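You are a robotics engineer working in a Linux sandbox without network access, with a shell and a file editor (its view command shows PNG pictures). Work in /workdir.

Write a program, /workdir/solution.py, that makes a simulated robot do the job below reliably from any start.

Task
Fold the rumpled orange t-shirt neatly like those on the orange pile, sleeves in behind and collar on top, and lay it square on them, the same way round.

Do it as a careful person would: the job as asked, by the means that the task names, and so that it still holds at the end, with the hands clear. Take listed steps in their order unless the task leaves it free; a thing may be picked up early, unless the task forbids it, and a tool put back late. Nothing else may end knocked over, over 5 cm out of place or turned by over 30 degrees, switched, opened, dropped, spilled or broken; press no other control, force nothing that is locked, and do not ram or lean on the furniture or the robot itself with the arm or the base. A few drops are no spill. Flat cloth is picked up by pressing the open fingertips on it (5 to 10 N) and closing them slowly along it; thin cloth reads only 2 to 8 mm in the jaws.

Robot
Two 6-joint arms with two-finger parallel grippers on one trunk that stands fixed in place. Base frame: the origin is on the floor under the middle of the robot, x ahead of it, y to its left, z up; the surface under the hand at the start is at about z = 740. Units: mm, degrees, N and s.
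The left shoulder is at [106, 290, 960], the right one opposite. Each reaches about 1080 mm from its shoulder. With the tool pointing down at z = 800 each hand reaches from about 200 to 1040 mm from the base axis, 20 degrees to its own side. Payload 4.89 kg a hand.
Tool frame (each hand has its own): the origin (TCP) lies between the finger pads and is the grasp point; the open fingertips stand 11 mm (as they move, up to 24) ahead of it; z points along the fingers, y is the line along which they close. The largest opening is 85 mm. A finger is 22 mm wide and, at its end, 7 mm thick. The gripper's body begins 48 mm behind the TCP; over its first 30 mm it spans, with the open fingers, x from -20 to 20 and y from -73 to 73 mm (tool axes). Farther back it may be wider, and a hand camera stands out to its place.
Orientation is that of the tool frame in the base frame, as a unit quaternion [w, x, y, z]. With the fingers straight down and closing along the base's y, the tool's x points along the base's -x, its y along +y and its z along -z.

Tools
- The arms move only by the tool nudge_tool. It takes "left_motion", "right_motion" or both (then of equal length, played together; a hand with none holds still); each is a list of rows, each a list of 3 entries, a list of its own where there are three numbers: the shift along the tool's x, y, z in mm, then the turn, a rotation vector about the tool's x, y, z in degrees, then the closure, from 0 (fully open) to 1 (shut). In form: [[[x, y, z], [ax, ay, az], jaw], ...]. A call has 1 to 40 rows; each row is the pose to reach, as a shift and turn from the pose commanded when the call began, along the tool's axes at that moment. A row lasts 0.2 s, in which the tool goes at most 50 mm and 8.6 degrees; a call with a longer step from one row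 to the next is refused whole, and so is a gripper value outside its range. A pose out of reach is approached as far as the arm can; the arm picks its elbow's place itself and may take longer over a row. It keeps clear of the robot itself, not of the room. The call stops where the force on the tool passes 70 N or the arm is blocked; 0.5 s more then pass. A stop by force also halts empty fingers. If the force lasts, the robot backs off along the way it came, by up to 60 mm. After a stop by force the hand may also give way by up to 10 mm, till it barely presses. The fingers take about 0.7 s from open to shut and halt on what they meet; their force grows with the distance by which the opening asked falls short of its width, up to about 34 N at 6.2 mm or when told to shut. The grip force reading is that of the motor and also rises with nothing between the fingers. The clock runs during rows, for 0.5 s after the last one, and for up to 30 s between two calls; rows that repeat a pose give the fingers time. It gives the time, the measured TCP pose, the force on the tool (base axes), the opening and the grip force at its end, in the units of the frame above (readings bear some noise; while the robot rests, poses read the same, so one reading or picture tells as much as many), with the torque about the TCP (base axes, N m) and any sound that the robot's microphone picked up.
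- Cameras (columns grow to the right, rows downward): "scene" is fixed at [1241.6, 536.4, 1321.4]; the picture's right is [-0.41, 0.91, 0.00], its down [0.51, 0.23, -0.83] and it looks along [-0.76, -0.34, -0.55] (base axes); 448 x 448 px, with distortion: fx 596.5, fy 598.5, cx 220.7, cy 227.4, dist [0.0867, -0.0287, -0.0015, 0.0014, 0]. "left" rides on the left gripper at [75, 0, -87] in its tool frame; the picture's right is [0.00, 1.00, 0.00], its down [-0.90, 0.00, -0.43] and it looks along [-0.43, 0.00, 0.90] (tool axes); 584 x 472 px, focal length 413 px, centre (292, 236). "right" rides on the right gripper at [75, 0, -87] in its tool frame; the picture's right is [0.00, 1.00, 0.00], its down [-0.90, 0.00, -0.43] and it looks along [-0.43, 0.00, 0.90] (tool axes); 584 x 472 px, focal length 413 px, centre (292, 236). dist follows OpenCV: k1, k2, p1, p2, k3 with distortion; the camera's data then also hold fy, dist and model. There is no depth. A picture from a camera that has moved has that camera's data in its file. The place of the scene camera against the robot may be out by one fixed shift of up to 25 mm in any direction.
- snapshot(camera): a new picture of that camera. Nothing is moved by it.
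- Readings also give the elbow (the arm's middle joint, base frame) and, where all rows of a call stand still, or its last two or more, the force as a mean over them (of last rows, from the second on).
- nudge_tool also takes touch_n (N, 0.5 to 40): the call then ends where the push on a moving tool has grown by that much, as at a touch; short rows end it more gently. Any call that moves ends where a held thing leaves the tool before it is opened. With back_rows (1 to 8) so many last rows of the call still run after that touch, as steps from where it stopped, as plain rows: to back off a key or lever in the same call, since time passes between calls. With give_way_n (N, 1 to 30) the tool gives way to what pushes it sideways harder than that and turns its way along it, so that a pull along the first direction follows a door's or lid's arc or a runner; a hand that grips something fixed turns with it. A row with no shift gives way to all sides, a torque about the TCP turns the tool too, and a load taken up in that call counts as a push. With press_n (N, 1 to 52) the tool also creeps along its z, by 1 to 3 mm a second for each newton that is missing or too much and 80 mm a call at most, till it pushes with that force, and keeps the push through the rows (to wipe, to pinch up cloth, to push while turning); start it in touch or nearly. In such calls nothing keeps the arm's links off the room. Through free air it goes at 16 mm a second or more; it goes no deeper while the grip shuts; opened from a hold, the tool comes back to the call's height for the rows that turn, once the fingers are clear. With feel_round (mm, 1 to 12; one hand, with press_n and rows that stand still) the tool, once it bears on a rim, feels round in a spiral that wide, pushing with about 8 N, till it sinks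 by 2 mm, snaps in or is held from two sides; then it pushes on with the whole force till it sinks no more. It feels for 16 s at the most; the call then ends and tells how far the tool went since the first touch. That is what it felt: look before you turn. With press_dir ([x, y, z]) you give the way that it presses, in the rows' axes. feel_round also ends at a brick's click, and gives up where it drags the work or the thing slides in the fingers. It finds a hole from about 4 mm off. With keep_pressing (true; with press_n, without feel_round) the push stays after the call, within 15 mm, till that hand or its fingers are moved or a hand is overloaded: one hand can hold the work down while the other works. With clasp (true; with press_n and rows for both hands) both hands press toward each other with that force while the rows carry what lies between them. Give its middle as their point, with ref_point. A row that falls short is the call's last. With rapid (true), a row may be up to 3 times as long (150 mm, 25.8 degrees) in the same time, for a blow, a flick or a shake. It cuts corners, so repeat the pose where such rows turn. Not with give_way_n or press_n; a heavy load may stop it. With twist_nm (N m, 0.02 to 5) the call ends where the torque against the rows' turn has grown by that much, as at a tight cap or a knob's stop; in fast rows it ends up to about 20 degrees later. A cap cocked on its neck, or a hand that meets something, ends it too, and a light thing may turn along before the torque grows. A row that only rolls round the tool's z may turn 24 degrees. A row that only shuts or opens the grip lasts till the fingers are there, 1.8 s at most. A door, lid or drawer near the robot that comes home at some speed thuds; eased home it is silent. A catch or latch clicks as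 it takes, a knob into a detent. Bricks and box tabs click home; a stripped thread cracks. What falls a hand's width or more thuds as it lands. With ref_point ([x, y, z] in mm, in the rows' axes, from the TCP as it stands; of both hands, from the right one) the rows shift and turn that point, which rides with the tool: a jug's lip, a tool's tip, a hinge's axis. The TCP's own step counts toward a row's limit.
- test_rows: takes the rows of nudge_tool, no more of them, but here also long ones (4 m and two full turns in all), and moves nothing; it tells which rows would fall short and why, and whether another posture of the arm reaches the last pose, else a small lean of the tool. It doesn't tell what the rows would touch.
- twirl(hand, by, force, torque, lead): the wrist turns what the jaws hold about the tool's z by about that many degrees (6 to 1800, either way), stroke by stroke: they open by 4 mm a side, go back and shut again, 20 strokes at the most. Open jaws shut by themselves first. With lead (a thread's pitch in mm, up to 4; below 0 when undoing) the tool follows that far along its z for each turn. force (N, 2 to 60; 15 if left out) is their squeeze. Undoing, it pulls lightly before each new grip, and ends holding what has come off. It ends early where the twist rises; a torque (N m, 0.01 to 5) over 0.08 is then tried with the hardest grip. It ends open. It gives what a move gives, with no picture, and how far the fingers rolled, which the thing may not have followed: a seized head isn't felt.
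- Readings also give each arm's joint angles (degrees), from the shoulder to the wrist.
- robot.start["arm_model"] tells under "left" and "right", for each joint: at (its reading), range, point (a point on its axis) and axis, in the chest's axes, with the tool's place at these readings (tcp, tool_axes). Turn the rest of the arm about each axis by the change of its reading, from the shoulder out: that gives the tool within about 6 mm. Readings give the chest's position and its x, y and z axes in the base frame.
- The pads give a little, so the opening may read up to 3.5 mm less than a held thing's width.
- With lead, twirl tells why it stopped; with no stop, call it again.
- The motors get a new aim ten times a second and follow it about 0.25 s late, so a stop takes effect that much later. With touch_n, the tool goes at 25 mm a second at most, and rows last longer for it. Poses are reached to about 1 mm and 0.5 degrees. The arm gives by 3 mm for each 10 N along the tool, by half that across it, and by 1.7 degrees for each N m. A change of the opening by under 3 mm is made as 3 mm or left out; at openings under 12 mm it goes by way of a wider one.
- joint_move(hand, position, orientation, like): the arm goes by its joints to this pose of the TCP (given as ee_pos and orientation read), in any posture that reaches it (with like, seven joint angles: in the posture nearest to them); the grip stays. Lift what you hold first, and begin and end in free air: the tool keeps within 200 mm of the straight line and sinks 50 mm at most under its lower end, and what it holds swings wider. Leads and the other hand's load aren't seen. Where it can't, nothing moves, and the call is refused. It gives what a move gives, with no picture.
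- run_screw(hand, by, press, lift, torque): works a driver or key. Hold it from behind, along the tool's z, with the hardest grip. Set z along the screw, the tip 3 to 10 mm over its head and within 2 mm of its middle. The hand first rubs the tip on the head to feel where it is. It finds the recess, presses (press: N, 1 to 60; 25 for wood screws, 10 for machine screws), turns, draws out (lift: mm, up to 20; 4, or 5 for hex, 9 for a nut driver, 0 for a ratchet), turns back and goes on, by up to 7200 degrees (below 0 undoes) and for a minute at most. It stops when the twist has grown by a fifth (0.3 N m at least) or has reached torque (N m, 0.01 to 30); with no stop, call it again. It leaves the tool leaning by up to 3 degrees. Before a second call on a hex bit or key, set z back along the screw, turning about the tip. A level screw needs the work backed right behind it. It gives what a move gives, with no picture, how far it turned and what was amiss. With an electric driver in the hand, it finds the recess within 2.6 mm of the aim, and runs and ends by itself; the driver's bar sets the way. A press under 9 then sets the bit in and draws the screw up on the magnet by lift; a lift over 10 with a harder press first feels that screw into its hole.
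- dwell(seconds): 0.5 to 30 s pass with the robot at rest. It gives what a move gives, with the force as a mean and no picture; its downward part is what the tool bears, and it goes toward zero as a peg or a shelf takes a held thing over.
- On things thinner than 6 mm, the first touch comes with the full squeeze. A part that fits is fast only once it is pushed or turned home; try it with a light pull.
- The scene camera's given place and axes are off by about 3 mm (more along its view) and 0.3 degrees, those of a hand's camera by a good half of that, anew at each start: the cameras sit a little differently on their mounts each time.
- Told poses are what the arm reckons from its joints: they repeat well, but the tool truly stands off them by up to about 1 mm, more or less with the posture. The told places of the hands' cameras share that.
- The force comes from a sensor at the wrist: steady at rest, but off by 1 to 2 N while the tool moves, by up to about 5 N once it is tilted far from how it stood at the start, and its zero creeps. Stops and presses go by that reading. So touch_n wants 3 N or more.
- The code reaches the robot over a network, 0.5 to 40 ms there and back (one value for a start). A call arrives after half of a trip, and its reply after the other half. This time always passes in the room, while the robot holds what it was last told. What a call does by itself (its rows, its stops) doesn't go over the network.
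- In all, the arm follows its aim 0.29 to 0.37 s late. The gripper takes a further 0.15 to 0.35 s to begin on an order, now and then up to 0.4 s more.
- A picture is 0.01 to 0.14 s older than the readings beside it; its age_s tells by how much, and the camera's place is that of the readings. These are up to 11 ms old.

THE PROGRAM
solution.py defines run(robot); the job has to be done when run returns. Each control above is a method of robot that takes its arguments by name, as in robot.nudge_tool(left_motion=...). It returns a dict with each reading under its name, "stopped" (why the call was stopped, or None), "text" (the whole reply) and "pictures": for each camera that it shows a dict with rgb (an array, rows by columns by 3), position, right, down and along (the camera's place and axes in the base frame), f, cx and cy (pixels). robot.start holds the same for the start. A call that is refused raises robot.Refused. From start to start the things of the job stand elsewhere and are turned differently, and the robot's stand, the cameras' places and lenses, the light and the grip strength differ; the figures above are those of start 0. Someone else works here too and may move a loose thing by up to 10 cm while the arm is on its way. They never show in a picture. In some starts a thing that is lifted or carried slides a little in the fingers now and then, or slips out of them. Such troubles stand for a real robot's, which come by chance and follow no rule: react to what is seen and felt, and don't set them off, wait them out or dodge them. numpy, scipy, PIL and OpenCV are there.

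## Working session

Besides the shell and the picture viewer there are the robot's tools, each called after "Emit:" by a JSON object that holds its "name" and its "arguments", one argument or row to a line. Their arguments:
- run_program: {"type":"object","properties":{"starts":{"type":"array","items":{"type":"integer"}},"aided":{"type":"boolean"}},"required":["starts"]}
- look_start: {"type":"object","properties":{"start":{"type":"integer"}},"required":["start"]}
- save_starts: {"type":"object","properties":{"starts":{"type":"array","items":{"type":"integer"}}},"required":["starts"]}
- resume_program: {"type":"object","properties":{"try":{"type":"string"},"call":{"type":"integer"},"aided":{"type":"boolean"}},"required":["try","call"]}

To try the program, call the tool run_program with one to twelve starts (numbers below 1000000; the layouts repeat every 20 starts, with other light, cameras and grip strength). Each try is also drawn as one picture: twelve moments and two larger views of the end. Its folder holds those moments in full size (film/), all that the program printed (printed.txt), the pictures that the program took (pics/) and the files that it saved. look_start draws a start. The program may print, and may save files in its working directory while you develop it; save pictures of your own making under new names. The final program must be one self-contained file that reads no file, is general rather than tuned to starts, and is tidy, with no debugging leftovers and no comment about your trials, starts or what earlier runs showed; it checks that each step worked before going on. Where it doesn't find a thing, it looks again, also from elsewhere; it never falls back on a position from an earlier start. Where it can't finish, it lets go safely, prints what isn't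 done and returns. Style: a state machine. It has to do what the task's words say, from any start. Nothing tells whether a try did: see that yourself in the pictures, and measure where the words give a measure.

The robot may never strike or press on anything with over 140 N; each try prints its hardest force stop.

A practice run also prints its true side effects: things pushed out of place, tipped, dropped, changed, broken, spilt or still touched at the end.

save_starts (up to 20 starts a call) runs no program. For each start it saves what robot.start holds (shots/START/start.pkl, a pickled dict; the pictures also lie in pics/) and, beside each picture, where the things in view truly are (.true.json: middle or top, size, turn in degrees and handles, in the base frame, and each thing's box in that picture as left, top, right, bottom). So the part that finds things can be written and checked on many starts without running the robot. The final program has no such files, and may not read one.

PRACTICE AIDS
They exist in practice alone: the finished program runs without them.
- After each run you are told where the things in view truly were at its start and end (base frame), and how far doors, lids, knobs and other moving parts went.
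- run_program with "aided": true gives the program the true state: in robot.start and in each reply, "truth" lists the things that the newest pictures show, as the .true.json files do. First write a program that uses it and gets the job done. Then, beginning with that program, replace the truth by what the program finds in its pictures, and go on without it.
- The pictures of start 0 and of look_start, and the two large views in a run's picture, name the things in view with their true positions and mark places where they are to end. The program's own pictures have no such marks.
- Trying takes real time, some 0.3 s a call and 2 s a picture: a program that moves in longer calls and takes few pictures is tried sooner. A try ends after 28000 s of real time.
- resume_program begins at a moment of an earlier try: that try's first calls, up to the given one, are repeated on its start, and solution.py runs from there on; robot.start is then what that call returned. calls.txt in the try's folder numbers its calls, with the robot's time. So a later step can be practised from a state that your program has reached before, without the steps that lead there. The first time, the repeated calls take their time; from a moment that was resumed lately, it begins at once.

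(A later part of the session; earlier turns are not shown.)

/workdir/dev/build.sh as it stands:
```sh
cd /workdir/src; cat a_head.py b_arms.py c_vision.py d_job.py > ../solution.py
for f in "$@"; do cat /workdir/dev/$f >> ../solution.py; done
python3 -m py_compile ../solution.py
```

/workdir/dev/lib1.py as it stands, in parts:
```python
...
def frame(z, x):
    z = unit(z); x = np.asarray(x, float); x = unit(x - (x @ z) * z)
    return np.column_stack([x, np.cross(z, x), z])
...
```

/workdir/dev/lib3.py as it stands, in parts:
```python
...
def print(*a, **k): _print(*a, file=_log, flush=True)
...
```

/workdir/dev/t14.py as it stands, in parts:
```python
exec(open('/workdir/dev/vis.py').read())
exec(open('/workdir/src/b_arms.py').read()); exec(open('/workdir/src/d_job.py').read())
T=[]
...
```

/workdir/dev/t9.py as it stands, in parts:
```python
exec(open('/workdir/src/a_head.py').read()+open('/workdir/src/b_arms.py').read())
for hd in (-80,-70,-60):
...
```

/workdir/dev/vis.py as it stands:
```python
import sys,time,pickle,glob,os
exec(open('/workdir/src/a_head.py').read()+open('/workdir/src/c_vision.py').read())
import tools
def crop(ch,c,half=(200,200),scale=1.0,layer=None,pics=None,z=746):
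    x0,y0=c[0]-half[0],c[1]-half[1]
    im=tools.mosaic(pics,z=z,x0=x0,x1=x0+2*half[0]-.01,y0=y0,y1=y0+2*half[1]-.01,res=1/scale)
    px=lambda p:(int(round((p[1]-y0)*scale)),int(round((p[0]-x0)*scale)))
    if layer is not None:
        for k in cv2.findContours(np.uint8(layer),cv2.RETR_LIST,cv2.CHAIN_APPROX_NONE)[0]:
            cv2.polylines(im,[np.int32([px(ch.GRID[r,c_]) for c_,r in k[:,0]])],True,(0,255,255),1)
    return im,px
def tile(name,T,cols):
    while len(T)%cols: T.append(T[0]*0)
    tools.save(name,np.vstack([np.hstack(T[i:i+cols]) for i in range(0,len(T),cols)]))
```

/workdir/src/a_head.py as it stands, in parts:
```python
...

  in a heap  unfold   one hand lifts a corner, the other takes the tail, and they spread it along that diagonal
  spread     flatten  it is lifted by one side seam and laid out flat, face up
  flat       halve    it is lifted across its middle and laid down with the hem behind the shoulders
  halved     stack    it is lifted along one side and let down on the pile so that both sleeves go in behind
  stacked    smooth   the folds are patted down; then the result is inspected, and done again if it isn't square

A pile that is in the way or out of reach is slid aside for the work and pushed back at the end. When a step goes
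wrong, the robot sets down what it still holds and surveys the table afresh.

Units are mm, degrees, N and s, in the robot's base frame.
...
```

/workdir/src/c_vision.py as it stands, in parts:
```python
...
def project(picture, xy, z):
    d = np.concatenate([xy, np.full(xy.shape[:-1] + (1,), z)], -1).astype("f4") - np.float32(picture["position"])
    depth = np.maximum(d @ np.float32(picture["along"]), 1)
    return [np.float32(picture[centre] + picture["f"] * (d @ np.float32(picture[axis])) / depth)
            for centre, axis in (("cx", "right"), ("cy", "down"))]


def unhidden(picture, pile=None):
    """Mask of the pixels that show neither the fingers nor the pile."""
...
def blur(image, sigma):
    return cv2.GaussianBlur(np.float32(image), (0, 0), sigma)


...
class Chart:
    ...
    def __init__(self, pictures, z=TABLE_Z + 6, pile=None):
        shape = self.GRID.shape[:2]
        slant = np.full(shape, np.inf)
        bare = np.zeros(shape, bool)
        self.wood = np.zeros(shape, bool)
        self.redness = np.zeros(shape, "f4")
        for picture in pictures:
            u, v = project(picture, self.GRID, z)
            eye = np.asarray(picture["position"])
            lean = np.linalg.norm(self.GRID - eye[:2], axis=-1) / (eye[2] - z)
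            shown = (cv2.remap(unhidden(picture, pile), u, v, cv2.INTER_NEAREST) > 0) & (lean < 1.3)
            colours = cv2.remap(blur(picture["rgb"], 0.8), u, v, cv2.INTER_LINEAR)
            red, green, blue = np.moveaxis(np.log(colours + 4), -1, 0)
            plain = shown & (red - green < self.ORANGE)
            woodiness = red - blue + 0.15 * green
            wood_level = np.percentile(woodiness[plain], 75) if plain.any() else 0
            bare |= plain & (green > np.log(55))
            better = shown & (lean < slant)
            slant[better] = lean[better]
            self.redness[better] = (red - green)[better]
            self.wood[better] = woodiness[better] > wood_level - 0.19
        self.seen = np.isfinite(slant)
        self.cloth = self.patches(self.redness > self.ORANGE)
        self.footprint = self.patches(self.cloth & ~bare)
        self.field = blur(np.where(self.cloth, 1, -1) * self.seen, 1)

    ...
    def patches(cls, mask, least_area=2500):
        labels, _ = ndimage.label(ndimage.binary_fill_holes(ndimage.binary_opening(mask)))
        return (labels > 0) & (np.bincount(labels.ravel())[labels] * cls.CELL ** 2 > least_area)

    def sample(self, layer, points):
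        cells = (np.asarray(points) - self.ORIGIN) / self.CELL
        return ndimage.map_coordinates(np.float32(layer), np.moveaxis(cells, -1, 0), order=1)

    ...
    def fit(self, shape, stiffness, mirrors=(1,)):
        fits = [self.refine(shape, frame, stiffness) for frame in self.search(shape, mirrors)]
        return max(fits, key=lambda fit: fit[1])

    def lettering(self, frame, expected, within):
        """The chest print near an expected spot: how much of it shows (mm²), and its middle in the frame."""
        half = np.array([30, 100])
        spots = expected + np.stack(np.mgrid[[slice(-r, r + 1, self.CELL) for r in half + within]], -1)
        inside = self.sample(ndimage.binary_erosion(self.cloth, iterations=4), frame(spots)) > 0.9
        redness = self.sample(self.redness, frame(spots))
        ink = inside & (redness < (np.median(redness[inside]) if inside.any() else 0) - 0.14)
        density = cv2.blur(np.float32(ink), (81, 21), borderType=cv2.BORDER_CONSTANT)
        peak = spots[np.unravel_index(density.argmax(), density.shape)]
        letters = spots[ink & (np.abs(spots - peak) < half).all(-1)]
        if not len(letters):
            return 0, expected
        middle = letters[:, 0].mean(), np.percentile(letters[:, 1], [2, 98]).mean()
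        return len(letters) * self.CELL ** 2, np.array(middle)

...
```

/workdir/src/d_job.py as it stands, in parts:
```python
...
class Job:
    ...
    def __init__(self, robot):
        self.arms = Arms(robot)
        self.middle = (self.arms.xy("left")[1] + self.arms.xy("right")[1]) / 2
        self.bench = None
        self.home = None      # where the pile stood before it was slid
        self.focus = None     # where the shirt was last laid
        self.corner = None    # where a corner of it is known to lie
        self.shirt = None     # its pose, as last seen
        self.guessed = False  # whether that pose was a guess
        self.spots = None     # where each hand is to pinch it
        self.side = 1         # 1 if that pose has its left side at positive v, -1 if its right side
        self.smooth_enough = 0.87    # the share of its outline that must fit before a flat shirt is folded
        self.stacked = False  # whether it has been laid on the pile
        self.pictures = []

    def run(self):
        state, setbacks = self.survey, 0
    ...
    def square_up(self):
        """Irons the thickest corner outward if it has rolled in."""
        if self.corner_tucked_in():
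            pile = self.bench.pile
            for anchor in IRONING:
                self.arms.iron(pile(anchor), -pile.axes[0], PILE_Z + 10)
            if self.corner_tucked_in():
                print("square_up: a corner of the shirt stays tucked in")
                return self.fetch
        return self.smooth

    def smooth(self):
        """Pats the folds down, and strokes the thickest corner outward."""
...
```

View /workdir/pics/t.png

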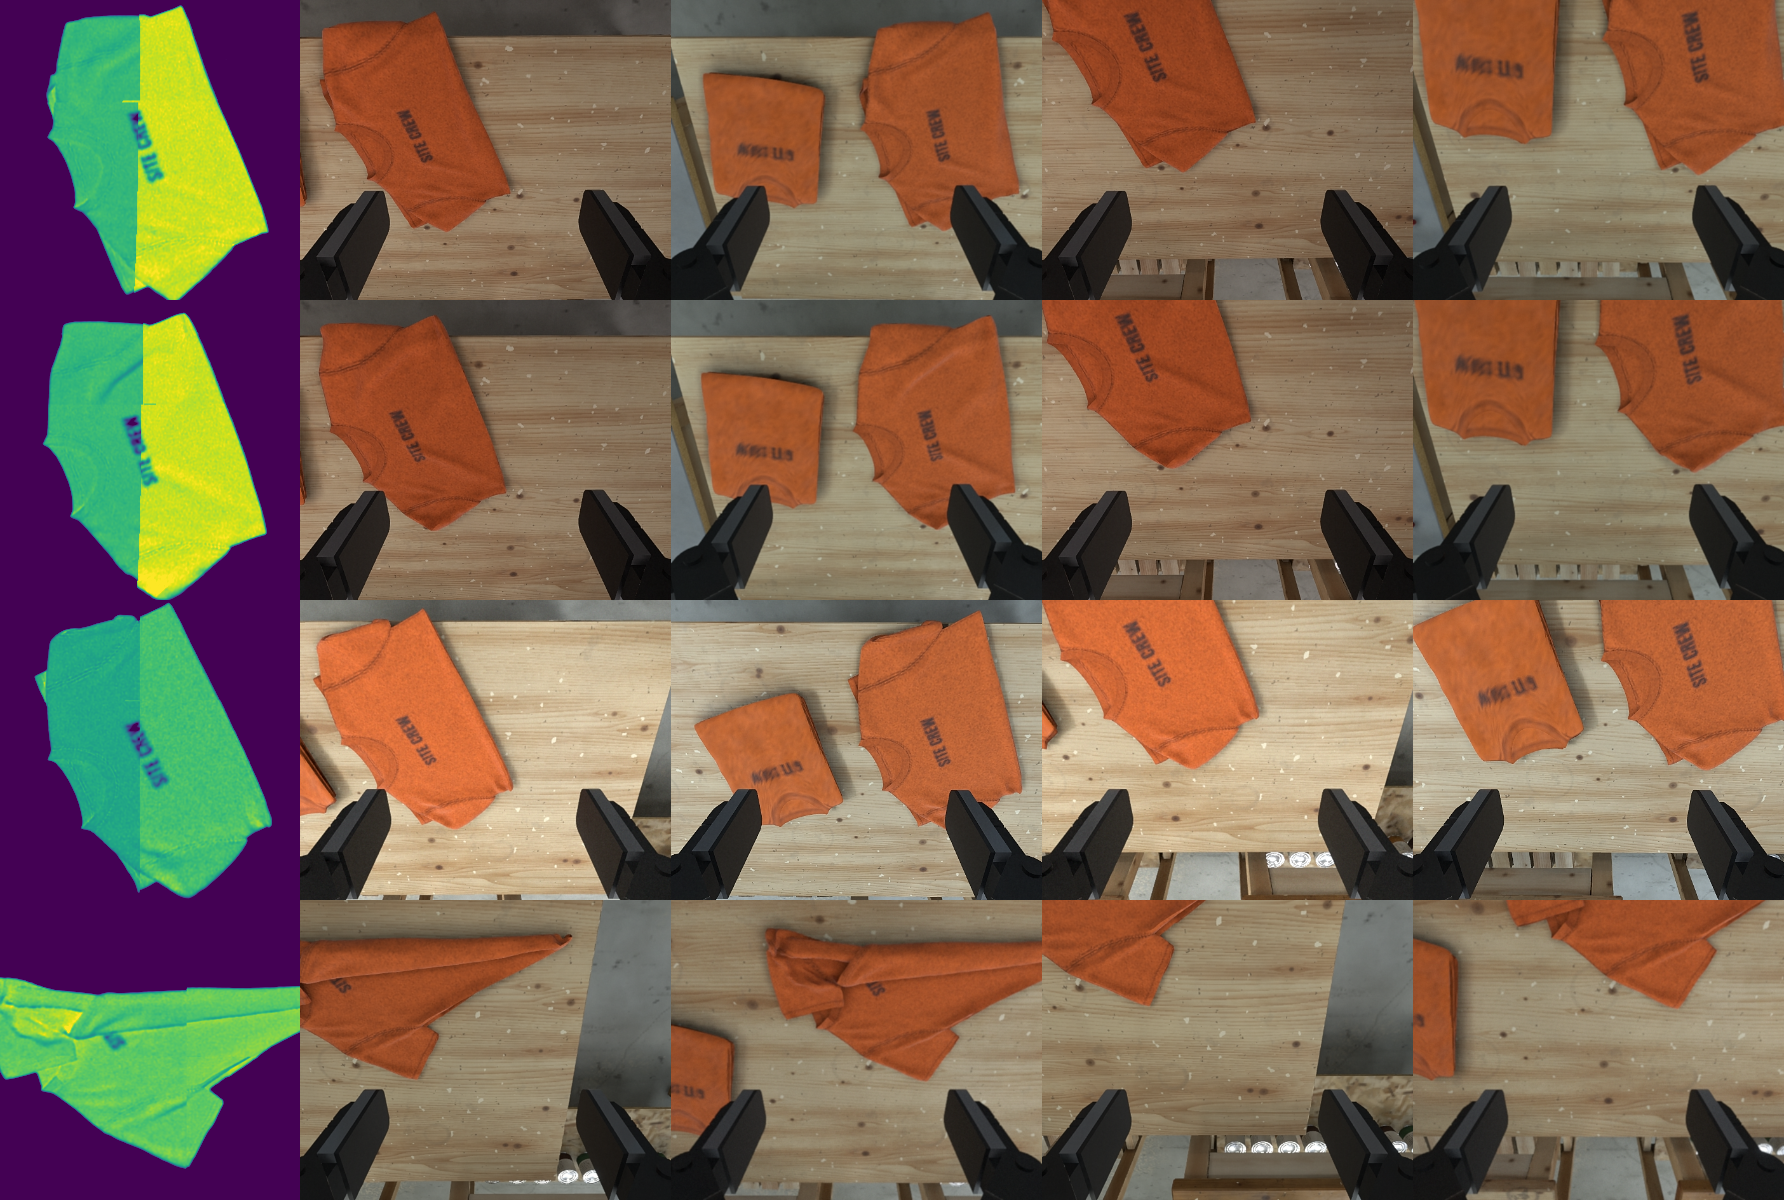

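```bash
cd /workdir; cp -r src src_bak_1115; python3 - <<'EOF'
p='/workdir/src/c_vision.py'; s=open(p).read()
old=s[s.index("        bare = np.zeros(shape, bool)\n"):s.index("        self.footprint = self.patches")]
new='''        bare, cloth, self.wood, self.ink = np.zeros((4, *shape), bool)
        for picture in pictures:
            u, v = project(picture, self.GRID, z)
            eye = np.asarray(picture["position"])
            lean = np.linalg.norm(self.GRID - eye[:2], axis=-1) / (eye[2] - z)
            shown = (cv2.remap(unhidden(picture, pile), u, v, cv2.INTER_NEAREST) > 0) & (lean < 1.3)
            colours = cv2.remap(blur(picture["rgb"], 0.8), u, v, cv2.INTER_LINEAR)
            red, green, blue = np.moveaxis(np.log(colours + 4), -1, 0)
            redness, woodiness = red - green, red - blue + 0.15 * green
            orange, plain = shown & (redness > self.ORANGE), shown & (redness <= self.ORANGE)
            # Each camera has its own colour cast, so ink and wood are told by levels within the picture.
            cloth_level = np.median(redness[orange]) if orange.any() else 0
            wood_level = np.percentile(woodiness[plain], 75) if plain.any() else 0
            bare |= plain & (green > np.log(55))
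            better = shown & (lean < slant)
            slant[better] = lean[better]
            cloth[better] = orange[better]
            self.ink[better] = redness[better] < cloth_level - 0.14
            self.wood[better] = woodiness[better] > wood_level - 0.19
        self.seen = np.isfinite(slant)
        self.cloth = self.patches(cloth)
'''
s=s.replace(old,new)
old=s[s.index("        inside = self.sample(ndimage.binary_erosion"):s.index("        density = cv2.blur")]
new='''        ink = self.sample(self.ink & ndimage.binary_erosion(self.cloth, iterations=4), frame(spots)) > 0.5
'''
s=s.replace(old,new)
open(p,'w').write(s)
EOF
grep -n "redness" /workdir/src/*.py /workdir/dev/vis.py | head -20
cd dev; cat > t17.py <<'EOF'
import sys, glob, pickle, numpy as np, cv2
from multiprocessing import Pool
def load(d):
    g={}; exec("".join(open(f"/workdir/{d}/{n}.py").read() for n in ("a_head","b_arms","c_vision","d_job")), g); return g
NEW, OLD = load("src"), load("src_bak_1115")
def one(f):
    pics, truth, (o, a) = pickle.load(open(f, "rb"))
    out=[]
    for g in (OLD, NEW):
        pile = g["Frame"](o, a)
        if "inspect" in f:
            chart = g["Chart"](pics, g["PILE_Z"] + 28); pose = pile; exp = np.zeros(2); within = 60; name = "insp"; q = 1
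        else:
            chart = g["Chart"](pics, pile=pile)
            if g is OLD:
                for name, mirrors, least in (("HALVED", (1,), 0.8), ("FLAT", (1,), 0.7), ("SPREAD", (1, -1), 0.66)):
                    pose, q = chart.fit(g[name], 400, mirrors)
                    if q > least: break
                else: return None
            exp = np.array([505, 0]); within = 70
        ink, mark = chart.lettering(pose, exp, within)
        out += [int(ink), mark.round().astype(int).tolist()]
    return f[14:], name, round(q, 2), *out
fs = sorted(sum([glob.glob(f"/workdir/runs/{r}_start*/look*.pkl") for r in sys.argv[1:]], []))
with Pool(2) as p:
    for r in p.map(one, fs):
        if r: print(*r, "  <<<" if (r[3]>100)!=(r[5]>100) or (r[3]>800)!=(r[5]>800) or np.abs(np.subtract(r[4],r[6])).max()>6 else "")
EOF
time python3 t17.py 035 034 033 > /tmp/t17.txt; wc -l /tmp/t17.txt; grep "<<<" /tmp/t17.txt; echo; awk '{print $2, $7}' /tmp/t17.txt | sort -k2 -n | awk '{printf "%s:%s ", substr($1,1,2), $2}'
```

```text
/workdir/src/c_vision.py:95:            redness, woodiness = red - green, red - blue + 0.15 * green
/workdir/src/c_vision.py:96:            orange, plain = shown & (redness > self.ORANGE), shown & (redness <= self.ORANGE)
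/workdir/src/c_vision.py:98:            cloth_level = np.median(redness[orange]) if orange.any() else 0
/workdir/src/c_vision.py:104:            self.ink[better] = redness[better] < cloth_level - 0.14
138 /tmp/t17.txt
035_start1000/look5_judge.pkl HALVED 0.9 664 [495, -5] 2020 [495, 10]   <<<
035_start1000/look9_judge.pkl HALVED 0.99 1348 [505, -16] 1928 [505, 2]   <<<

SP:0 SP:0 SP:0 SP:0 SP:0 SP:12 SP:204 SP:636 SP:1516 SP:1600 FL:1624 SP:1692 FL:1712 HA:1716 in:1720 in:1772 HA:1788 HA:1808 FL:1812 HA:1832 HA:1852 SP:1852 HA:1860 HA:1876 SP:1888 SP:1888 in:1904 HA:1908 in:1908 FL:1916 FL:1920 HA:1928 HA:1928 in:1928 SP:1932 SP:1936 SP:1936 SP:1956 SP:1960 in:1972 FL:1980 FL:1984 FL:1988 HA:1988 FL:2004 in:2004 FL:2008 FL:2012 HA:2012 HA:2020 HA:2036 HA:2044 SP:2044 FL:2052 SP:2056 in:2056 in:2060 FL:2064 SP:2064 FL:2068 SP:2088 FL:2092 HA:2092 FL:2096 HA:2096 HA:2096 HA:2096 FL:2100 SP:2108 SP:2116 SP:2120 HA:2124 FL:2132 FL:2144 HA:2144 in:2148 FL:2152 in:2152 FL:2160 HA:2164 SP:2164 SP:2164 FL:2168 SP:2168 HA:2172 HA:2172 HA:2172 FL:2176 HA:2176 FL:2188 HA:2196 FL:2200 in:2200 FL:2204 FL:2212 in:2216 HA:2220 HA:2220 HA:2224 FL:2228 HA:2248 SP:2248 FL:2252 HA:2252 HA:2252 SP:2252 in:2252 in:2252 FL:2260 HA:2260 SP:2260 FL:2268 in:2272 SP:2276 in:2284 SP:2296 FL:2308 FL:2308 FL:2320 HA:2328 SP:2328 FL:2332 FL:2336 in:2340 HA:2344 FL:2352 in:2352 HA:2368 in:2372 FL:2376 SP:2388 FL:2396 FL:2408 in:2432 HA:2500 HA:2528 SP:2596 FL:2644 
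real	3m2.412s
user	5m46.610s
sys	0m8.927s
```

```bash
cd /workdir/dev; cat > t19.py <<'EOF'
import sys, glob, pickle, numpy as np, cv2
res={}
for f in sorted(glob.glob("/workdir/runs/0[23]*_start*/look1_*.pkl")):
    st=f.split("start")[1].split("/")[0]
    if st in res: continue
    try: pics = pickle.load(open(f,"rb"))[0]
    except Exception as e: continue
    o=[]
    for k in (0,1):
        W=[];C=[]
        for p in pics[k::2][:4]:
            r,g,b=np.moveaxis(np.log(cv2.GaussianBlur(np.float32(p["rgb"]),(0,0),.8)+4),-1,0)
            red=(r-g)[:270]; g=g[:270]
            W.append(red[(red<.42)&(g>np.log(55))]); C.append(red[red>.42])
        W=np.concatenate(W);C=np.concatenate(C)
        o+= [np.percentile(W,[75,99]).round(2).tolist(), np.percentile(C,[5,50]).round(2).tolist() if len(C)>500 else None]
    res[st]=o; print(st,o)
EOF
python3 t19.py
```

```text
77 [[0.14, 0.25], [0.56, 0.68], [0.13, 0.23], [0.56, 0.68]]
63 [[0.14, 0.21], [0.58, 0.68], [0.13, 0.25], [0.56, 0.65]]
64 [[0.15, 0.22], [0.58, 0.72], [0.16, 0.26], [0.6, 0.69]]
65 [[0.23, 0.32], [0.61, 0.8], [0.15, 0.28], [0.58, 0.66]]
67 [[0.1, 0.18], [0.55, 0.7], [0.12, 0.24], [0.58, 0.65]]
70 [[0.14, 0.23], [0.56, 0.69], [0.12, 0.24], [0.57, 0.63]]
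75 [[0.12, 0.2], [0.57, 0.69], [0.15, 0.25], [0.61, 0.69]]
80 [[0.13, 0.22], [0.57, 0.7], [0.13, 0.24], [0.59, 0.66]]
83 [[0.15, 0.22], [0.59, 0.72], [0.15, 0.27], [0.58, 0.67]]
84 [[0.06, 0.14], [0.51, 0.63], [0.14, 0.24], [0.57, 0.65]]
89 [[0.09, 0.18], [0.54, 0.65], [0.16, 0.28], [0.6, 0.68]]
95 [[0.13, 0.2], [0.58, 0.7], [0.15, 0.24], [0.6, 0.67]]
99 [[0.07, 0.16], [0.51, 0.64], [0.16, 0.29], [0.59, 0.67]]
200 [[0.06, 0.15], [0.52, 0.63], [0.12, 0.23], [0.59, 0.66]]
201 [[0.12, 0.2], [0.55, 0.68], [0.15, 0.26], [0.57, 0.67]]
204 [[0.17, 0.25], [0.59, 0.74], [0.12, 0.23], [0.56, 0.65]]
209 [[0.17, 0.26], [0.6, 0.72], [0.16, 0.28], [0.61, 0.69]]
214 [[0.12, 0.2], [0.6, 0.7], [0.17, 0.28], [0.6, 0.69]]
215 [[0.14, 0.21], [0.59, 0.7], [0.17, 0.27], [0.62, 0.69]]
202 [[0.13, 0.21], [0.57, 0.71], [0.13, 0.25], [0.57, 0.65]]
206 [[0.12, 0.21], [0.54, 0.68], [0.12, 0.23], [0.55, 0.64]]
208 [[0.13, 0.2], [0.55, 0.69], [0.17, 0.28], [0.59, 0.69]]
211 [[0.17, 0.26], [0.58, 0.74], [0.16, 0.26], [0.58, 0.68]]
212 [[0.14, 0.23], [0.57, 0.72], [0.19, 0.32], [0.62, 0.71]]
216 [[0.17, 0.26], [0.58, 0.74], [0.18, 0.29], [0.61, 0.7]]
213 [[0.13, 0.22], [0.59, 0.71], [0.13, 0.24], [0.56, 0.65]]
217 [[0.1, 0.19], [0.54, 0.68], [0.08, 0.25], [0.52, 0.6]]
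218 [[0.15, 0.23], [0.59, 0.73], [0.16, 0.27], [0.58, 0.68]]
229 [[0.17, 0.25], [0.6, 0.71], [0.16, 0.28], [0.6, 0.69]]
234 [[0.14, 0.21], [0.61, 0.72], [0.2, 0.29], [0.61, 0.72]]
235 [[0.17, 0.24], [0.61, 0.74], [0.19, 0.29], [0.63, 0.72]]
1000 [[0.19, 0.27], [0.63, 0.73], [0.1, 0.2], [0.56, 0.62]]
1001 [[0.19, 0.27], [0.6, 0.75], [0.18, 0.29], [0.59, 0.7]]
1002 [[0.13, 0.2], [0.55, 0.7], [0.14, 0.26], [0.57, 0.65]]
1003 [[0.13, 0.21], [0.56, 0.69], [0.16, 0.29], [0.59, 0.68]]
1005 [[0.1, 0.19], [0.55, 0.67], [0.11, 0.23], [0.55, 0.63]]
1007 [[0.09, 0.18], [0.54, 0.64], [0.14, 0.26], [0.58, 0.65]]
1010 [[0.13, 0.22], [0.58, 0.69], [0.13, 0.23], [0.58, 0.66]]
1013 [[0.13, 0.22], [0.56, 0.7], [0.1, 0.23], [0.54, 0.62]]
1014 [[0.12, 0.2], [0.58, 0.7], [0.14, 0.24], [0.56, 0.66]]
1016 [[0.12, 0.2], [0.55, 0.69], [0.13, 0.24], [0.57, 0.64]]
1018 [[0.1, 0.19], [0.54, 0.66], [0.12, 0.24], [0.56, 0.64]]
1019 [[0.12, 0.2], [0.54, 0.67], [0.08, 0.22], [0.54, 0.59]]
```

```bash
cd /workdir/dev; cat brief.sh fin.py; cat r5.py ev.py; ls /workdir/runs/035_start1003; tail -12 /workdir/runs/035_start1003/log.txt; cat /workdir/runs/035_start1003/printed.txt
```

```text
for d in "$@"; do echo "=== $d"; grep -E "fit (flat 0.[6-9]|halved 0.[7-9]|spread 0.[5-9])|pinch|TROUBLE|judge ->|inspect ->|!|stopped|push_pile|drag_pile|dev stop" /workdir/runs/$d/log.txt | sed -E -e 's/^#([0-9]+) \[[0-9]+s [0-9]+r\] /#\1 /' -e 's/(judge|inspect) -> ([a-z_]+).*/>\2/' -e 's/ +pinch +l:\[([-0-9]+), ([-0-9]+), [0-9]+, ([-0-9]+),[^]]*\] (w[0-9.]+) r:\[([-0-9]+), ([-0-9]+), [0-9]+, ([-0-9]+),[^]]*\] (w[0-9.]+)/ L\4 R(\5,\6,y\7)\8/' -e 's/ +(push|drag)_pile.*/ \1/' -e 's/ +fit / /' -e 's/R\([^)]*\)w8[0-9.]+//' | tr '\n' ' '; echo; grep -A2 -E "inspect ->" /workdir/runs/$d/log.txt | grep truth; grep -B1 "inspect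 ->" /workdir/runs/$d/log.txt | grep print | tr '\n' ' '; tail -2 /workdir/runs/$d/log.txt | grep find_pile; echo; done
exec(open('/workdir/dev/vis.py').read())
def final(name,runs,cols=3):
    T=[]
    for r in runs:
        fs=sorted(glob.glob(f'/workdir/runs/{r}/look*_inspect.pkl'),key=lambda f:int(f.split('look')[-1].split('_')[0]))
        if not fs: continue
        pics,tr,pile=pickle.load(open(fs[-1],'rb')); F=Frame(*pile)
        H,b,col=tools.sweep(pics,F.origin,F.heading,half=(230,190))
        im=cv2.applyColorMap(np.clip((H+8-740)/(840-740)*255,0,255).astype('u1'),cv2.COLORMAP_TURBO)[:,:,::-1].copy(); im[b<.15]=0
        S,Tt=np.meshgrid(np.arange(-230,230,1.),np.arange(-190,190,1.),indexing='ij'); G=F(np.dstack([S,Tt])); best=np.full(S.shape,1e9); top=np.zeros(S.shape+(3,),'u1')
        for p in pics:
            u,v=tools.project(p,np.dstack([G,np.full(S.shape,795.)])); u=u.astype('f4');v=v.astype('f4'); ok=cv2.remap(1-tools.FING,u,v,cv2.INTER_NEAREST)>0
            d=np.linalg.norm(G-p['position'][:2],axis=-1); m=ok&(d<best); best[m]=d[m]; top[m]=cv2.remap(p['rgb'],u,v,cv2.INTER_LINEAR)[m]
        im=cv2.resize(im,(380,460)); f=lambda s,t:(int(t+190),int(s+230))
        for i in (top,im): cv2.rectangle(i,f(-186,-143),f(186,143),(255,255,255),1)
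        for s in range(-160,170,64):
            for t in range(-120,130,60): cv2.putText(im,str(int(H[(s+230)//2,(t+190)//2]+8-779)),(f(s,t)[0]-8,f(s,t)[1]+4),0,0.4,(0,0,0),1)
        for t in tr:
            if 'neck' in t:
                for i,q in enumerate(t['own_corners']+[t['neck']]): cv2.putText(top,str(i),tuple(np.add(f(*F.local(q[:2])),(-4,4)).tolist()),0,.45,(0,255,255),1)
                cv2.putText(top,f"top {t['top_z']-779:.0f}",(300,14),0,.45,(255,255,0))
        cv2.putText(top,r,(3,14),0,.45,(255,255,0)); T.append(np.hstack([top,im]) if len(runs)<=4 else np.vstack([top,im[::2,::2].repeat(2,1)]))
    tile(name,T,min(len(T),2 if len(runs)<=4 else cols))
if __name__=='__main__': final(sys.argv[1],sys.argv[2:],6 if len(sys.argv)>8 else 3)

# forced events by layout, to exercise the recovery
_LAY = {0:(722,-2,-8),1:(827,-229,-3),2:(732,-767,-13),3:(567,-387,11),4:(824,-276,7),5:(763,-268,9),6:(755,-335,-13),7:(700,-374,-16),8:(640,-387,22),9:(730,-335,20),10:(701,-354,-17),11:(842,-295,-13),12:(667,-287,19),13:(592,-372,-5),14:(660,-797,18),15:(934,-502,-8),16:(794,-483,-1),17:(545,-388,-3),18:(642,-439,-15),19:(711,-283,18)}
_P = {}
_room0 = Job.make_room
def make_room(self):
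    if "k" not in _P:
        p = self.bench.pile; k = min(_LAY, key=lambda k: np.linalg.norm((np.array(_LAY[k]) - [*p.origin, p.heading]) * [1, 1, 5]))
        _P.update(EVENTS.get(k, {}), k=k); _say("layout", _P)
    return _room0(self)
Job.make_room = make_room
def _drop(arms, hands):
    held = set(arms.holding); arms.holding = set()
    for gaps in ([30] * 8, [0] * 6):
        rows = {h: np.tile(arms.state[h], (len(gaps), 1)) for h in hands}
        for s in rows.values(): s[:, 6] = gaps
        try: arms.play(rows)
        except Trouble: pass
    arms.holding = held; _line(arms, f"FORCED DROP {hands}")
    raise Trouble("the shirt slipped from a hand")
_go0 = Arms.go
def _go(self, ways, *a, **k):
    _go0(self, ways, *a, **k)
    if self.holding and "drop" in _P:
        state, nth, hands = _P["drop"]
        if _P.get("now") == state:
            _P["n"] = _P.get("n", 0) + 1
            if _P["n"] == nth: del _P["drop"]; _drop(self, hands)
Arms.go = _go
_lift0 = Bar.lift
def _lift(self, *a, **k):
    _lift0(self, *a, **k)
    if "drop" in _P and _P["drop"][:2] == (_P.get("now"), "lift"): _drop(self.arms, _P.pop("drop")[2])
Bar.lift = _lift
def _mark(name):
    f = getattr(Job, name)
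    def g(self):
        _P["now"] = name; nxt = f(self)
        if name == "inspect" and _P.pop("reject", 0): _say("FORCED REJECT"); return self.fetch
        return nxt
    g.__name__ = name; setattr(Job, name, g)
for _n in ("unfold", "flatten", "halve", "stack", "inspect", "recover"): _mark(_n)
_tips0 = Job.tips
def _tips(self, hand):
    t = _tips0(self, hand); _say("     tips", hand, [s.round().astype(int).tolist() for s, _ in t], self.corner)
    return t[_P.pop("skip", 0):]
Job.tips = _tips
MOST_HOLDS, STOP_AT = 14, ()
EVENTS = {13: dict(drop=("unfold", "lift", ["right"])), 17: dict(skip=1), 18: dict(drop=("flatten", "lift", ["left", "right"])),
          14: dict(reject=1), 15: dict(drop=("stack", 2, ["right"])), 9: dict(drop=("halve", "lift", ["left"]))}
calls.txt
film
film.png
log.txt
look1_judge.pkl
look2_judge.pkl
look3_judge.pkl
look4_judge.pkl
look5_judge.pkl
look6_inspect.pkl
pics
printed.txt
solution.py
   frame [413. 580.] -64 [0.99 1.01] 1
#81 [131s 1090r]   pinch  l:[680, 340, 760, -65, 0, 0] w6.1 r:[795, 98, 760, -64, 0, 0] w7.2
#82 [137s 1184r]   lift 273 l:[372, -263, 1309, 11, 0, -30] w5.5 r:[640, -212, 1309, 11, 0, 10] w7.2
#85 [145s 1340r]   release  l:[360, -203, 864, 11, 0, 0] w40.5 r:[628, -151, 864, 11, 0, 0] w40.5
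#85 [145s 1340r] stack -> smooth l:[360, -203, 864, 11, 0, 0] w40.5 r:[628, -151, 864, 11, 0, 0] w40.5
#98 [166s 1527r] smooth -> inspect l:[420, 450, 1100, 0, 0, 0] w83.6 r:[626, -184, 794, 11, 0, 0] w59.7
     print 1816.0 [-11.   1.]
#106 [172s 1553r] inspect -> put_pile_back l:[420, 450, 1100, 0, 0, 0] w83.6 r:[583, -172, 1260, 0, 0, 0] w85.1
   pile [ 547. -301.] 10.9 []
#110 [181s 1600r]   push_pile  l:[420, 450, 1100, 0, 0, 0] w83.6 r:[528, -204, 738, 101, 0, 0] w70.5
     find_pile True [ 565. -391.] 12.1
#112 [184s 1604r] put_pile_back -> None l:[420, 450, 1100, 0, 0, 0] w83.6 r:[426, -416, 1260, 0, 0, 0] w84.7
The shirt lies folded on the pile.
sim 183.7 real 1604
```

```bash
cd /workdir/runs; for r in 035_start* 048* 049*; do ls $r | tr '\n' ' ' | cut -c1-200; echo; break; done; ls 035_start1003/pics | tail -8; python3 - <<'EOF'
import glob, json
for r in sorted(glob.glob('/workdir/runs/035_start*')):
    fs=sorted(glob.glob(r+'/*.json'))+sorted(glob.glob(r+'/film/*.json'))
    print(r, fs[-3:])
    break
EOF
```

```text
calls.txt film film.png log.txt look10_inspect.pkl look1_judge.pkl look2_judge.pkl look3_judge.pkl look4_judge.pkl look5_judge.pkl look6_judge.pkl look7_judge.pkl look8_judge.pkl look9_judge.pkl pics 

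126_right.json
126_right.png
128_right.json
128_right.png
130_right.json
130_right.png
137_right.json
137_right.png
/workdir/runs/035_start1000 []
```

```bash
cd /workdir; python3 - <<'EOF'
p='/workdir/src/a_head.py'; s=open(p).read()
old=s[s.index("  in a heap  unfold"):s.index("A pile that is in the way")]
new='''  in a heap  unfold     one hand lifts a corner, the other takes the tail, and they spread it along that diagonal
  spread     flatten    it is lifted by one side seam and laid out flat, face up
  flat       halve      it is lifted across its middle and laid down with the hem behind the shoulders
  halved     stack      it is lifted along one side and let down on the pile so that both sleeves go in behind
  stacked    square_up  a corner that has rolled in is ironed outward
             smooth     the folds are patted down
             inspect    the result is measured, and done again if it isn't square

'''
s=s.replace(old,new); open(p,'w').write(s)
EOF
cd dev; cat > ev.py <<'EOF'
EVENTS = {13: dict(drop=("unfold", "lift", ["right"])), 17: dict(skip=1), 15: dict(drop=("stack", 2, ["right"]))}
MOST_HOLDS = 16
EOF
awk 'length>120' ../src/*.py; cat all.sh; time bash all.sh 2>&1 | tail -24; bash build.sh hook.py r5.py ev.py
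```

```text
cd /workdir/dev
(python3 world.py 1 0 1 2 3 4 5 6 7 8 9 > /tmp/w0.txt 2>&1 &  python3 world.py 1 10 11 12 13 14 15 16 17 18 19 > /tmp/w1.txt 2>&1; wait); cat /tmp/w0.txt /tmp/w1.txt | sed -e 's/array//g' -e 's/ cpu [0-9.]*//' -e 's/ #[0-9]*//' -e 's/t0l0//g' -e 's/  */ /g'
 fetch 360s r[377, 183]y-13
 recover 368s 
start 19 call 268 LOW left [683. 325. 762.]
start 19 call 268 LOW right [796. 79. 762.]
 stack 396s l[682, 326]y-65 r[796, 80]y-65
square_up: a corner of the shirt stays tucked in
 square_up 424s r[663, -396]y-71t0l-4 r[661, -397]y-71t0l-4 r[654, -422]y-71t0l-5 r[651, -423]y-71t0l-5
 fetch 432s r[377, 183]y-13
 recover 440s 
start 19 call 317 LOW left [683. 325. 762.]
start 19 call 317 LOW right [796. 79. 762.]
 stack 467s l[682, 326]y-65 r[796, 80]y-65
square_up: a corner of the shirt stays tucked in
 square_up 495s r[663, -396]y-71t0l-4 r[661, -397]y-71t0l-4 r[654, -422]y-71t0l-5 r[651, -423]y-71t0l-5
 fetch 503s r[377, 183]y-13
 recover 512s 
start 19 call 366 LOW left [683. 325. 762.]
start 19 call 366 LOW right [796. 79. 762.]
 stack 539s l[682, 326]y-65 r[796, 80]y-65
square_up: a corner of the shirt stays tucked in
 square_up 567s r[663, -396]y-71t0l-4 r[661, -397]y-71t0l-4 r[654, -422]y-71t0l-5 r[651, -423]y-71t0l-5
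 fetch 575s r[377, 183]y-13
 recover 583s 
LOOP
real	7m27.387s
user	14m14.033s
sys	0m24.658s
```

```bash
cd /workdir; python3 - <<'EOF'
p='/workdir/src/d_job.py'; s=open(p).read()
s=s.replace('''        """Irons the thickest corner outward if it has rolled in."""
''','''        """Irons the thickest corner outward if it has rolled in, and folds the shirt once more if that doesn't help."""
''')
s=s.replace('''                print("square_up: a corner of the shirt stays tucked in")
                return self.fetch
''','''                print("square_up: a corner of the shirt stays tucked in")
                if not self.refolded:
                    self.refolded = True
                    return self.fetch
''')
s=s.replace('''        self.pictures = []

    def run(self):''','''        self.refolded = False
        self.pictures = []

    def run(self):''')
open(p,'w').write(s)
EOF
awk 'length>120' src/*.py; cd dev; grep -n "exec\|solution\|src" world.py | head; 
```

```text
4:SRC=''.join(open('/workdir/src/'+f).read() for f in ('a_head.py','b_arms.py','c_vision.py','d_job.py'))
5:exec(SRC)
```

```bash
cd /workdir/dev; sed -i '5a relief=lambda pictures,xy,levels: np.full(xy.shape[:-1],PILE_Z+20)' world.py; time bash all.sh 2>&1 | grep -E "LOOP|Trace|Error|folded|TROUBLE|not " | sort | uniq -c; bash build.sh hook.py r5.py ev.py
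```

```text
     20 LOOP
    120 inspect: the shirt does not lie square on the pile
real	7m51.979s
user	15m0.293s
sys	0m26.610s
```

```bash
cd /workdir/dev; cat world.py; head -30 /tmp/w0.txt
```

```text
"""offline: the real program against a kinematic mock with drawn pictures"""
import sys,time,pickle,glob,numpy as np,cv2
import mock
SRC=''.join(open('/workdir/src/'+f).read() for f in ('a_head.py','b_arms.py','c_vision.py','d_job.py'))
exec(SRC)
relief=lambda pictures,xy,levels: np.full(xy.shape[:-1],PILE_Z+20)
L={0:(722,-2,-8,410,1000,831,311,725,407),1:(827,-229,-3,310,800,665,48,544,124),2:(732,-767,-13,260,346,692,-400,550,-415),3:(567,-387,11,260,645,630,-117,490,-87),
4:(824,-276,7,260,850,605,131,476,193),5:(763,-268,9,310,800,705,142,585,221),6:(755,-335,-13,210,700,548,1,429,81),7:(700,-374,-16,310,700,751,-55,619,-2),8:(640,-387,22,260,750,683,-11,545,26),
9:(730,-335,20,410,700,760,-54,648,34),10:(701,-354,-17,210,700,549,-15,433,67),11:(842,-295,-13,360,750,736,112,593,108),12:(667,-287,19,310,800,715,129,581,177),13:(592,-372,-5,210,700,614,-75,501,12),
14:(660,-797,18,210,300,669,-439,543,-371),15:(934,-502,-8,410,500,824,-233,681,-227),16:(794,-483,-1,360,645,751,0,610,17),17:(545,-388,-3,210,700,628,-61,521,33),18:(642,-439,-15,310,600,737,-140,627,-50),19:(711,-283,18,360,750,719,-8,600,72)}
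ORANGE,INK=(215,95,40),(70,55,50)
class World(mock.Mock):
    def __init__(s,k):
        super().__init__(k); px,py,ph,s.near,s.left,cx,cy,tx,ty=L[k]
        s.pile=Frame.at((px,py),ph); f=Frame.at((cx,cy),bearing([tx-cx,ty-cy])); s.on=False
        s.shapes=[(f(110*toward(np.arange(0,360,15))),ORANGE),(f([(0,50),(150,12),(150,-12),(0,-50)]),ORANGE)]
    def snapshot(s,camera):
        s.n+=1; r=s.reply(); R=s.R[camera]
        p=dict(position=s.p[camera]+R@[75,0,-87],right=R@[0,1,0],down=R@unit([-.9,0,-.43]),along=R@unit([-.43,0,.9]),f=413.,cx=292.,cy=236.)
        im=np.full((472,584,3),110,'u1')
        def fill(P,z,c):
            P=outline([*P,P[0]],step=20)[0] if len(P)<5 and c!=INK and np.ptp(P,axis=0).max()>500 else np.array(P,float)
            u,v=project(p,P,z); cv2.fillPoly(im,[np.int32(np.c_[u,v].clip(-3000,3000)*16)],c,shift=4)
        fill(np.array([(s.near,s.left),(s.near+880,s.left),(s.near+880,s.left-1500),(s.near,s.left-1500)]),740,(200,170,120))
        for P,c in s.shapes: fill(P,746,c)
        for z in (750,775)+((795,) if s.on else ()): fill(s.pile(np.vstack(both_sides(PILE_SIDE))),z,ORANGE)
        if s.on: fill(s.pile(CORNERS*[18,75]),807,INK)
        p['rgb']=im; r['pictures']={camera:p}; return r
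def play(k,verbose):
    w=World(k); job=Job(w); placed={}
    def spy(self,laying,pile=None,f=Bench.place):
        r=f(self,laying,pile); placed[laying]=r; return r
    f0=Bench.place; Bench.place=spy
    p0=Arms.play; notes=[]
    def play_(self,rows,**o):
        if 'press_n' in o: notes.append(' '.join(f"{h[0]}{rows[h][0][:2].round().astype(int).tolist()}y{rows[h][0][3]:.0f}t{max(rows[h][0][4],posture(h,rows[h][0][:3])[1]):.0f}l{rows[h][0][5]:.0f}" for h in rows))
        p0(self,rows,**o)
    Arms.play=play_
    def lay(f,poly): w.shapes=[(f(poly),ORANGE),(f(CORNERS*[18,75]+[505,0]),INK)]
    state=job.survey
    while state:
        t=time.process_time(); name=state.__name__; state=state(); info=''
        if name=='unfold':
            F,c=placed[SPREADING[True]]; a=bearing(F((462,77))-F((0,346)))
            f=Frame.at((0,0),F.heading-41); f=f.shifted(F((-9,346))-f((0,237)))
            lay(f,[(0,237),(400,237),(392,295),(525,345),(612,200),(660,96),(680,-74),(620,-200),(525,-250)]); info=(placed[TRAILING][0].origin,round(placed[TRAILING][1]),F.origin,round(F.heading),round(c))
        if name=='flatten':
            F,c=placed[FLATTENING[1]]; lay(F,[(0,-237),(0,237),(400,237),(525,290),*SHOULDER,*[(u,-v) for u,v in SHOULDER[::-1]],(525,-290),(400,-237)]); info=(F.origin,round(F.heading),round(c))
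        if name=='halve':
            F,c=placed[HALVING]; lay(F,[(320,-237),(320,237),(525,290),*SHOULDER,*[(u,-v) for u,v in SHOULDER[::-1]],(525,-290)]); info=(F((330,0)).round(),round(F.heading),round(c))
        if name=='stack' and state.__name__=='smooth': w.shapes=[]; w.on=True; info=(round(job.bench.cost(STACKING,w.pile.origin[None],w.pile.heading)[0]),round(Bench.crowding(STACKING,w.pile)))
        if verbose and name not in('look','judge','survey','make_room','inspect','put_pile_back','smooth') or verbose>1: print(f'  {name} {w.clock:.0f}s #{w.n} cpu {time.process_time()-t:.1f}',info,*notes)
        notes.clear()
        if w.n>400: print('LOOP'); break
    Bench.place=f0; Arms.play=p0
# the mock's pile follows the hand; the trailed shirt appears when the left hand ends its trail
d0,q0,g0=Job.drag_pile,Job.push_pile,Arms.go
def drag(self,goal): d0(self,goal); w=self.arms.robot; print('   drag',(goal.origin-w.pile.origin).round()); w.pile=Frame(goal.origin,w.pile.axes)
def push(self,a,d): q0(self,a,d); w=self.arms.robot; print('   push',a,round(d)); w.pile=self.bench.pile
def go(self,ways,*a,**k):
    g0(self,ways,*a,**k)
    if list(ways)==['left'] and len(ways['left'])==3 and self.state['left'][2]<900:
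        self.robot.shapes=[(self.xy('left')+np.array([(0,0),(80,-300),(50,-730),(-60,-680),(-80,-300)]),ORANGE)]
Job.drag_pile,Job.push_pile,Arms.go=drag,push,go
if __name__=='__main__':
    for k in map(int,sys.argv[2:]): print('layout',k); play(k,int(sys.argv[1]))
layout 0
   drag [ -45. -307.]
  unfold 59s #48 cpu 1.1 (array([634.,  18.]), 74, array([406., 306.]), -10, 434) l[729, 403]y-39t0l0 r[673, 76]y0t0l0
  flatten 80s #63 cpu 0.3 (array([670., 582.]), -90, 234) l[464, 628]y129t0l0 r[810, 202]y17t14l0
  halve 102s #78 cpu 0.9 (array([569., 259.]), -65, 123) l[887, 254]y-0t10l0 r[453, 254]y-0t0l0
start 0 call 89 LOW left [694. 311. 762.]
start 0 call 89 LOW right [808.  65. 762.]
  stack 126s #94 cpu 0.2  l[693, 312]y-65t0l0 r[807, 67]y-65t0l0
  square_up 131s #100 cpu 0.0 
inspect: the shirt does not lie square on the pile
  fetch 164s #125 cpu 0.4  r[429, -41]y36t0l0
  recover 172s #128 cpu 0.0 
start 0 call 143 LOW left [695. 311. 762.]
start 0 call 143 LOW right [808.  65. 762.]
  stack 199s #148 cpu 0.2  l[694, 312]y-65t0l-0 r[808, 67]y-65t0l0
  square_up 204s #154 cpu 0.0 
inspect: the shirt does not lie square on the pile
  fetch 236s #179 cpu 0.4  r[429, -41]y36t0l0
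  recover 245s #182 cpu 0.0 
start 0 call 197 LOW left [695. 311. 762.]
start 0 call 197 LOW right [808.  65. 762.]
  stack 271s #202 cpu 0.2  l[694, 312]y-65t0l-0 r[808, 67]y-65t0l0
  square_up 276s #208 cpu 0.0 
inspect: the shirt does not lie square on the pile
  fetch 309s #233 cpu 0.4  r[429, -41]y36t0l0
  recover 318s #236 cpu 0.0 
start 0 call 251 LOW left [695. 311. 762.]
start 0 call 251 LOW right [808.  65. 762.]
  stack 344s #256 cpu 0.2  l[694, 312]y-65t0l-0 r[808, 67]y-65t0l0
  square_up 349s #262 cpu 0.0 
```

```bash
cd /workdir/dev; sed -i "s/state.__name__=='smooth'/state.__name__=='square_up'/" world.py; time bash all.sh 2>&1 | grep -E "LOOP|Trace|Error|folded|TROUBLE|not |layout" | tr '\n' ' '; bash build.sh hook.py r5.py ev.py
```

```text
layout 0 layout 1 layout 2 layout 3 layout 4 layout 5 layout 6 layout 7 layout 8 layout 9 layout 10 layout 11 layout 12 layout 13 layout 14 layout 15 layout 16 layout 17 layout 18 layout 19 real	2m45.747s
user	5m9.851s
sys	0m7.833s
```

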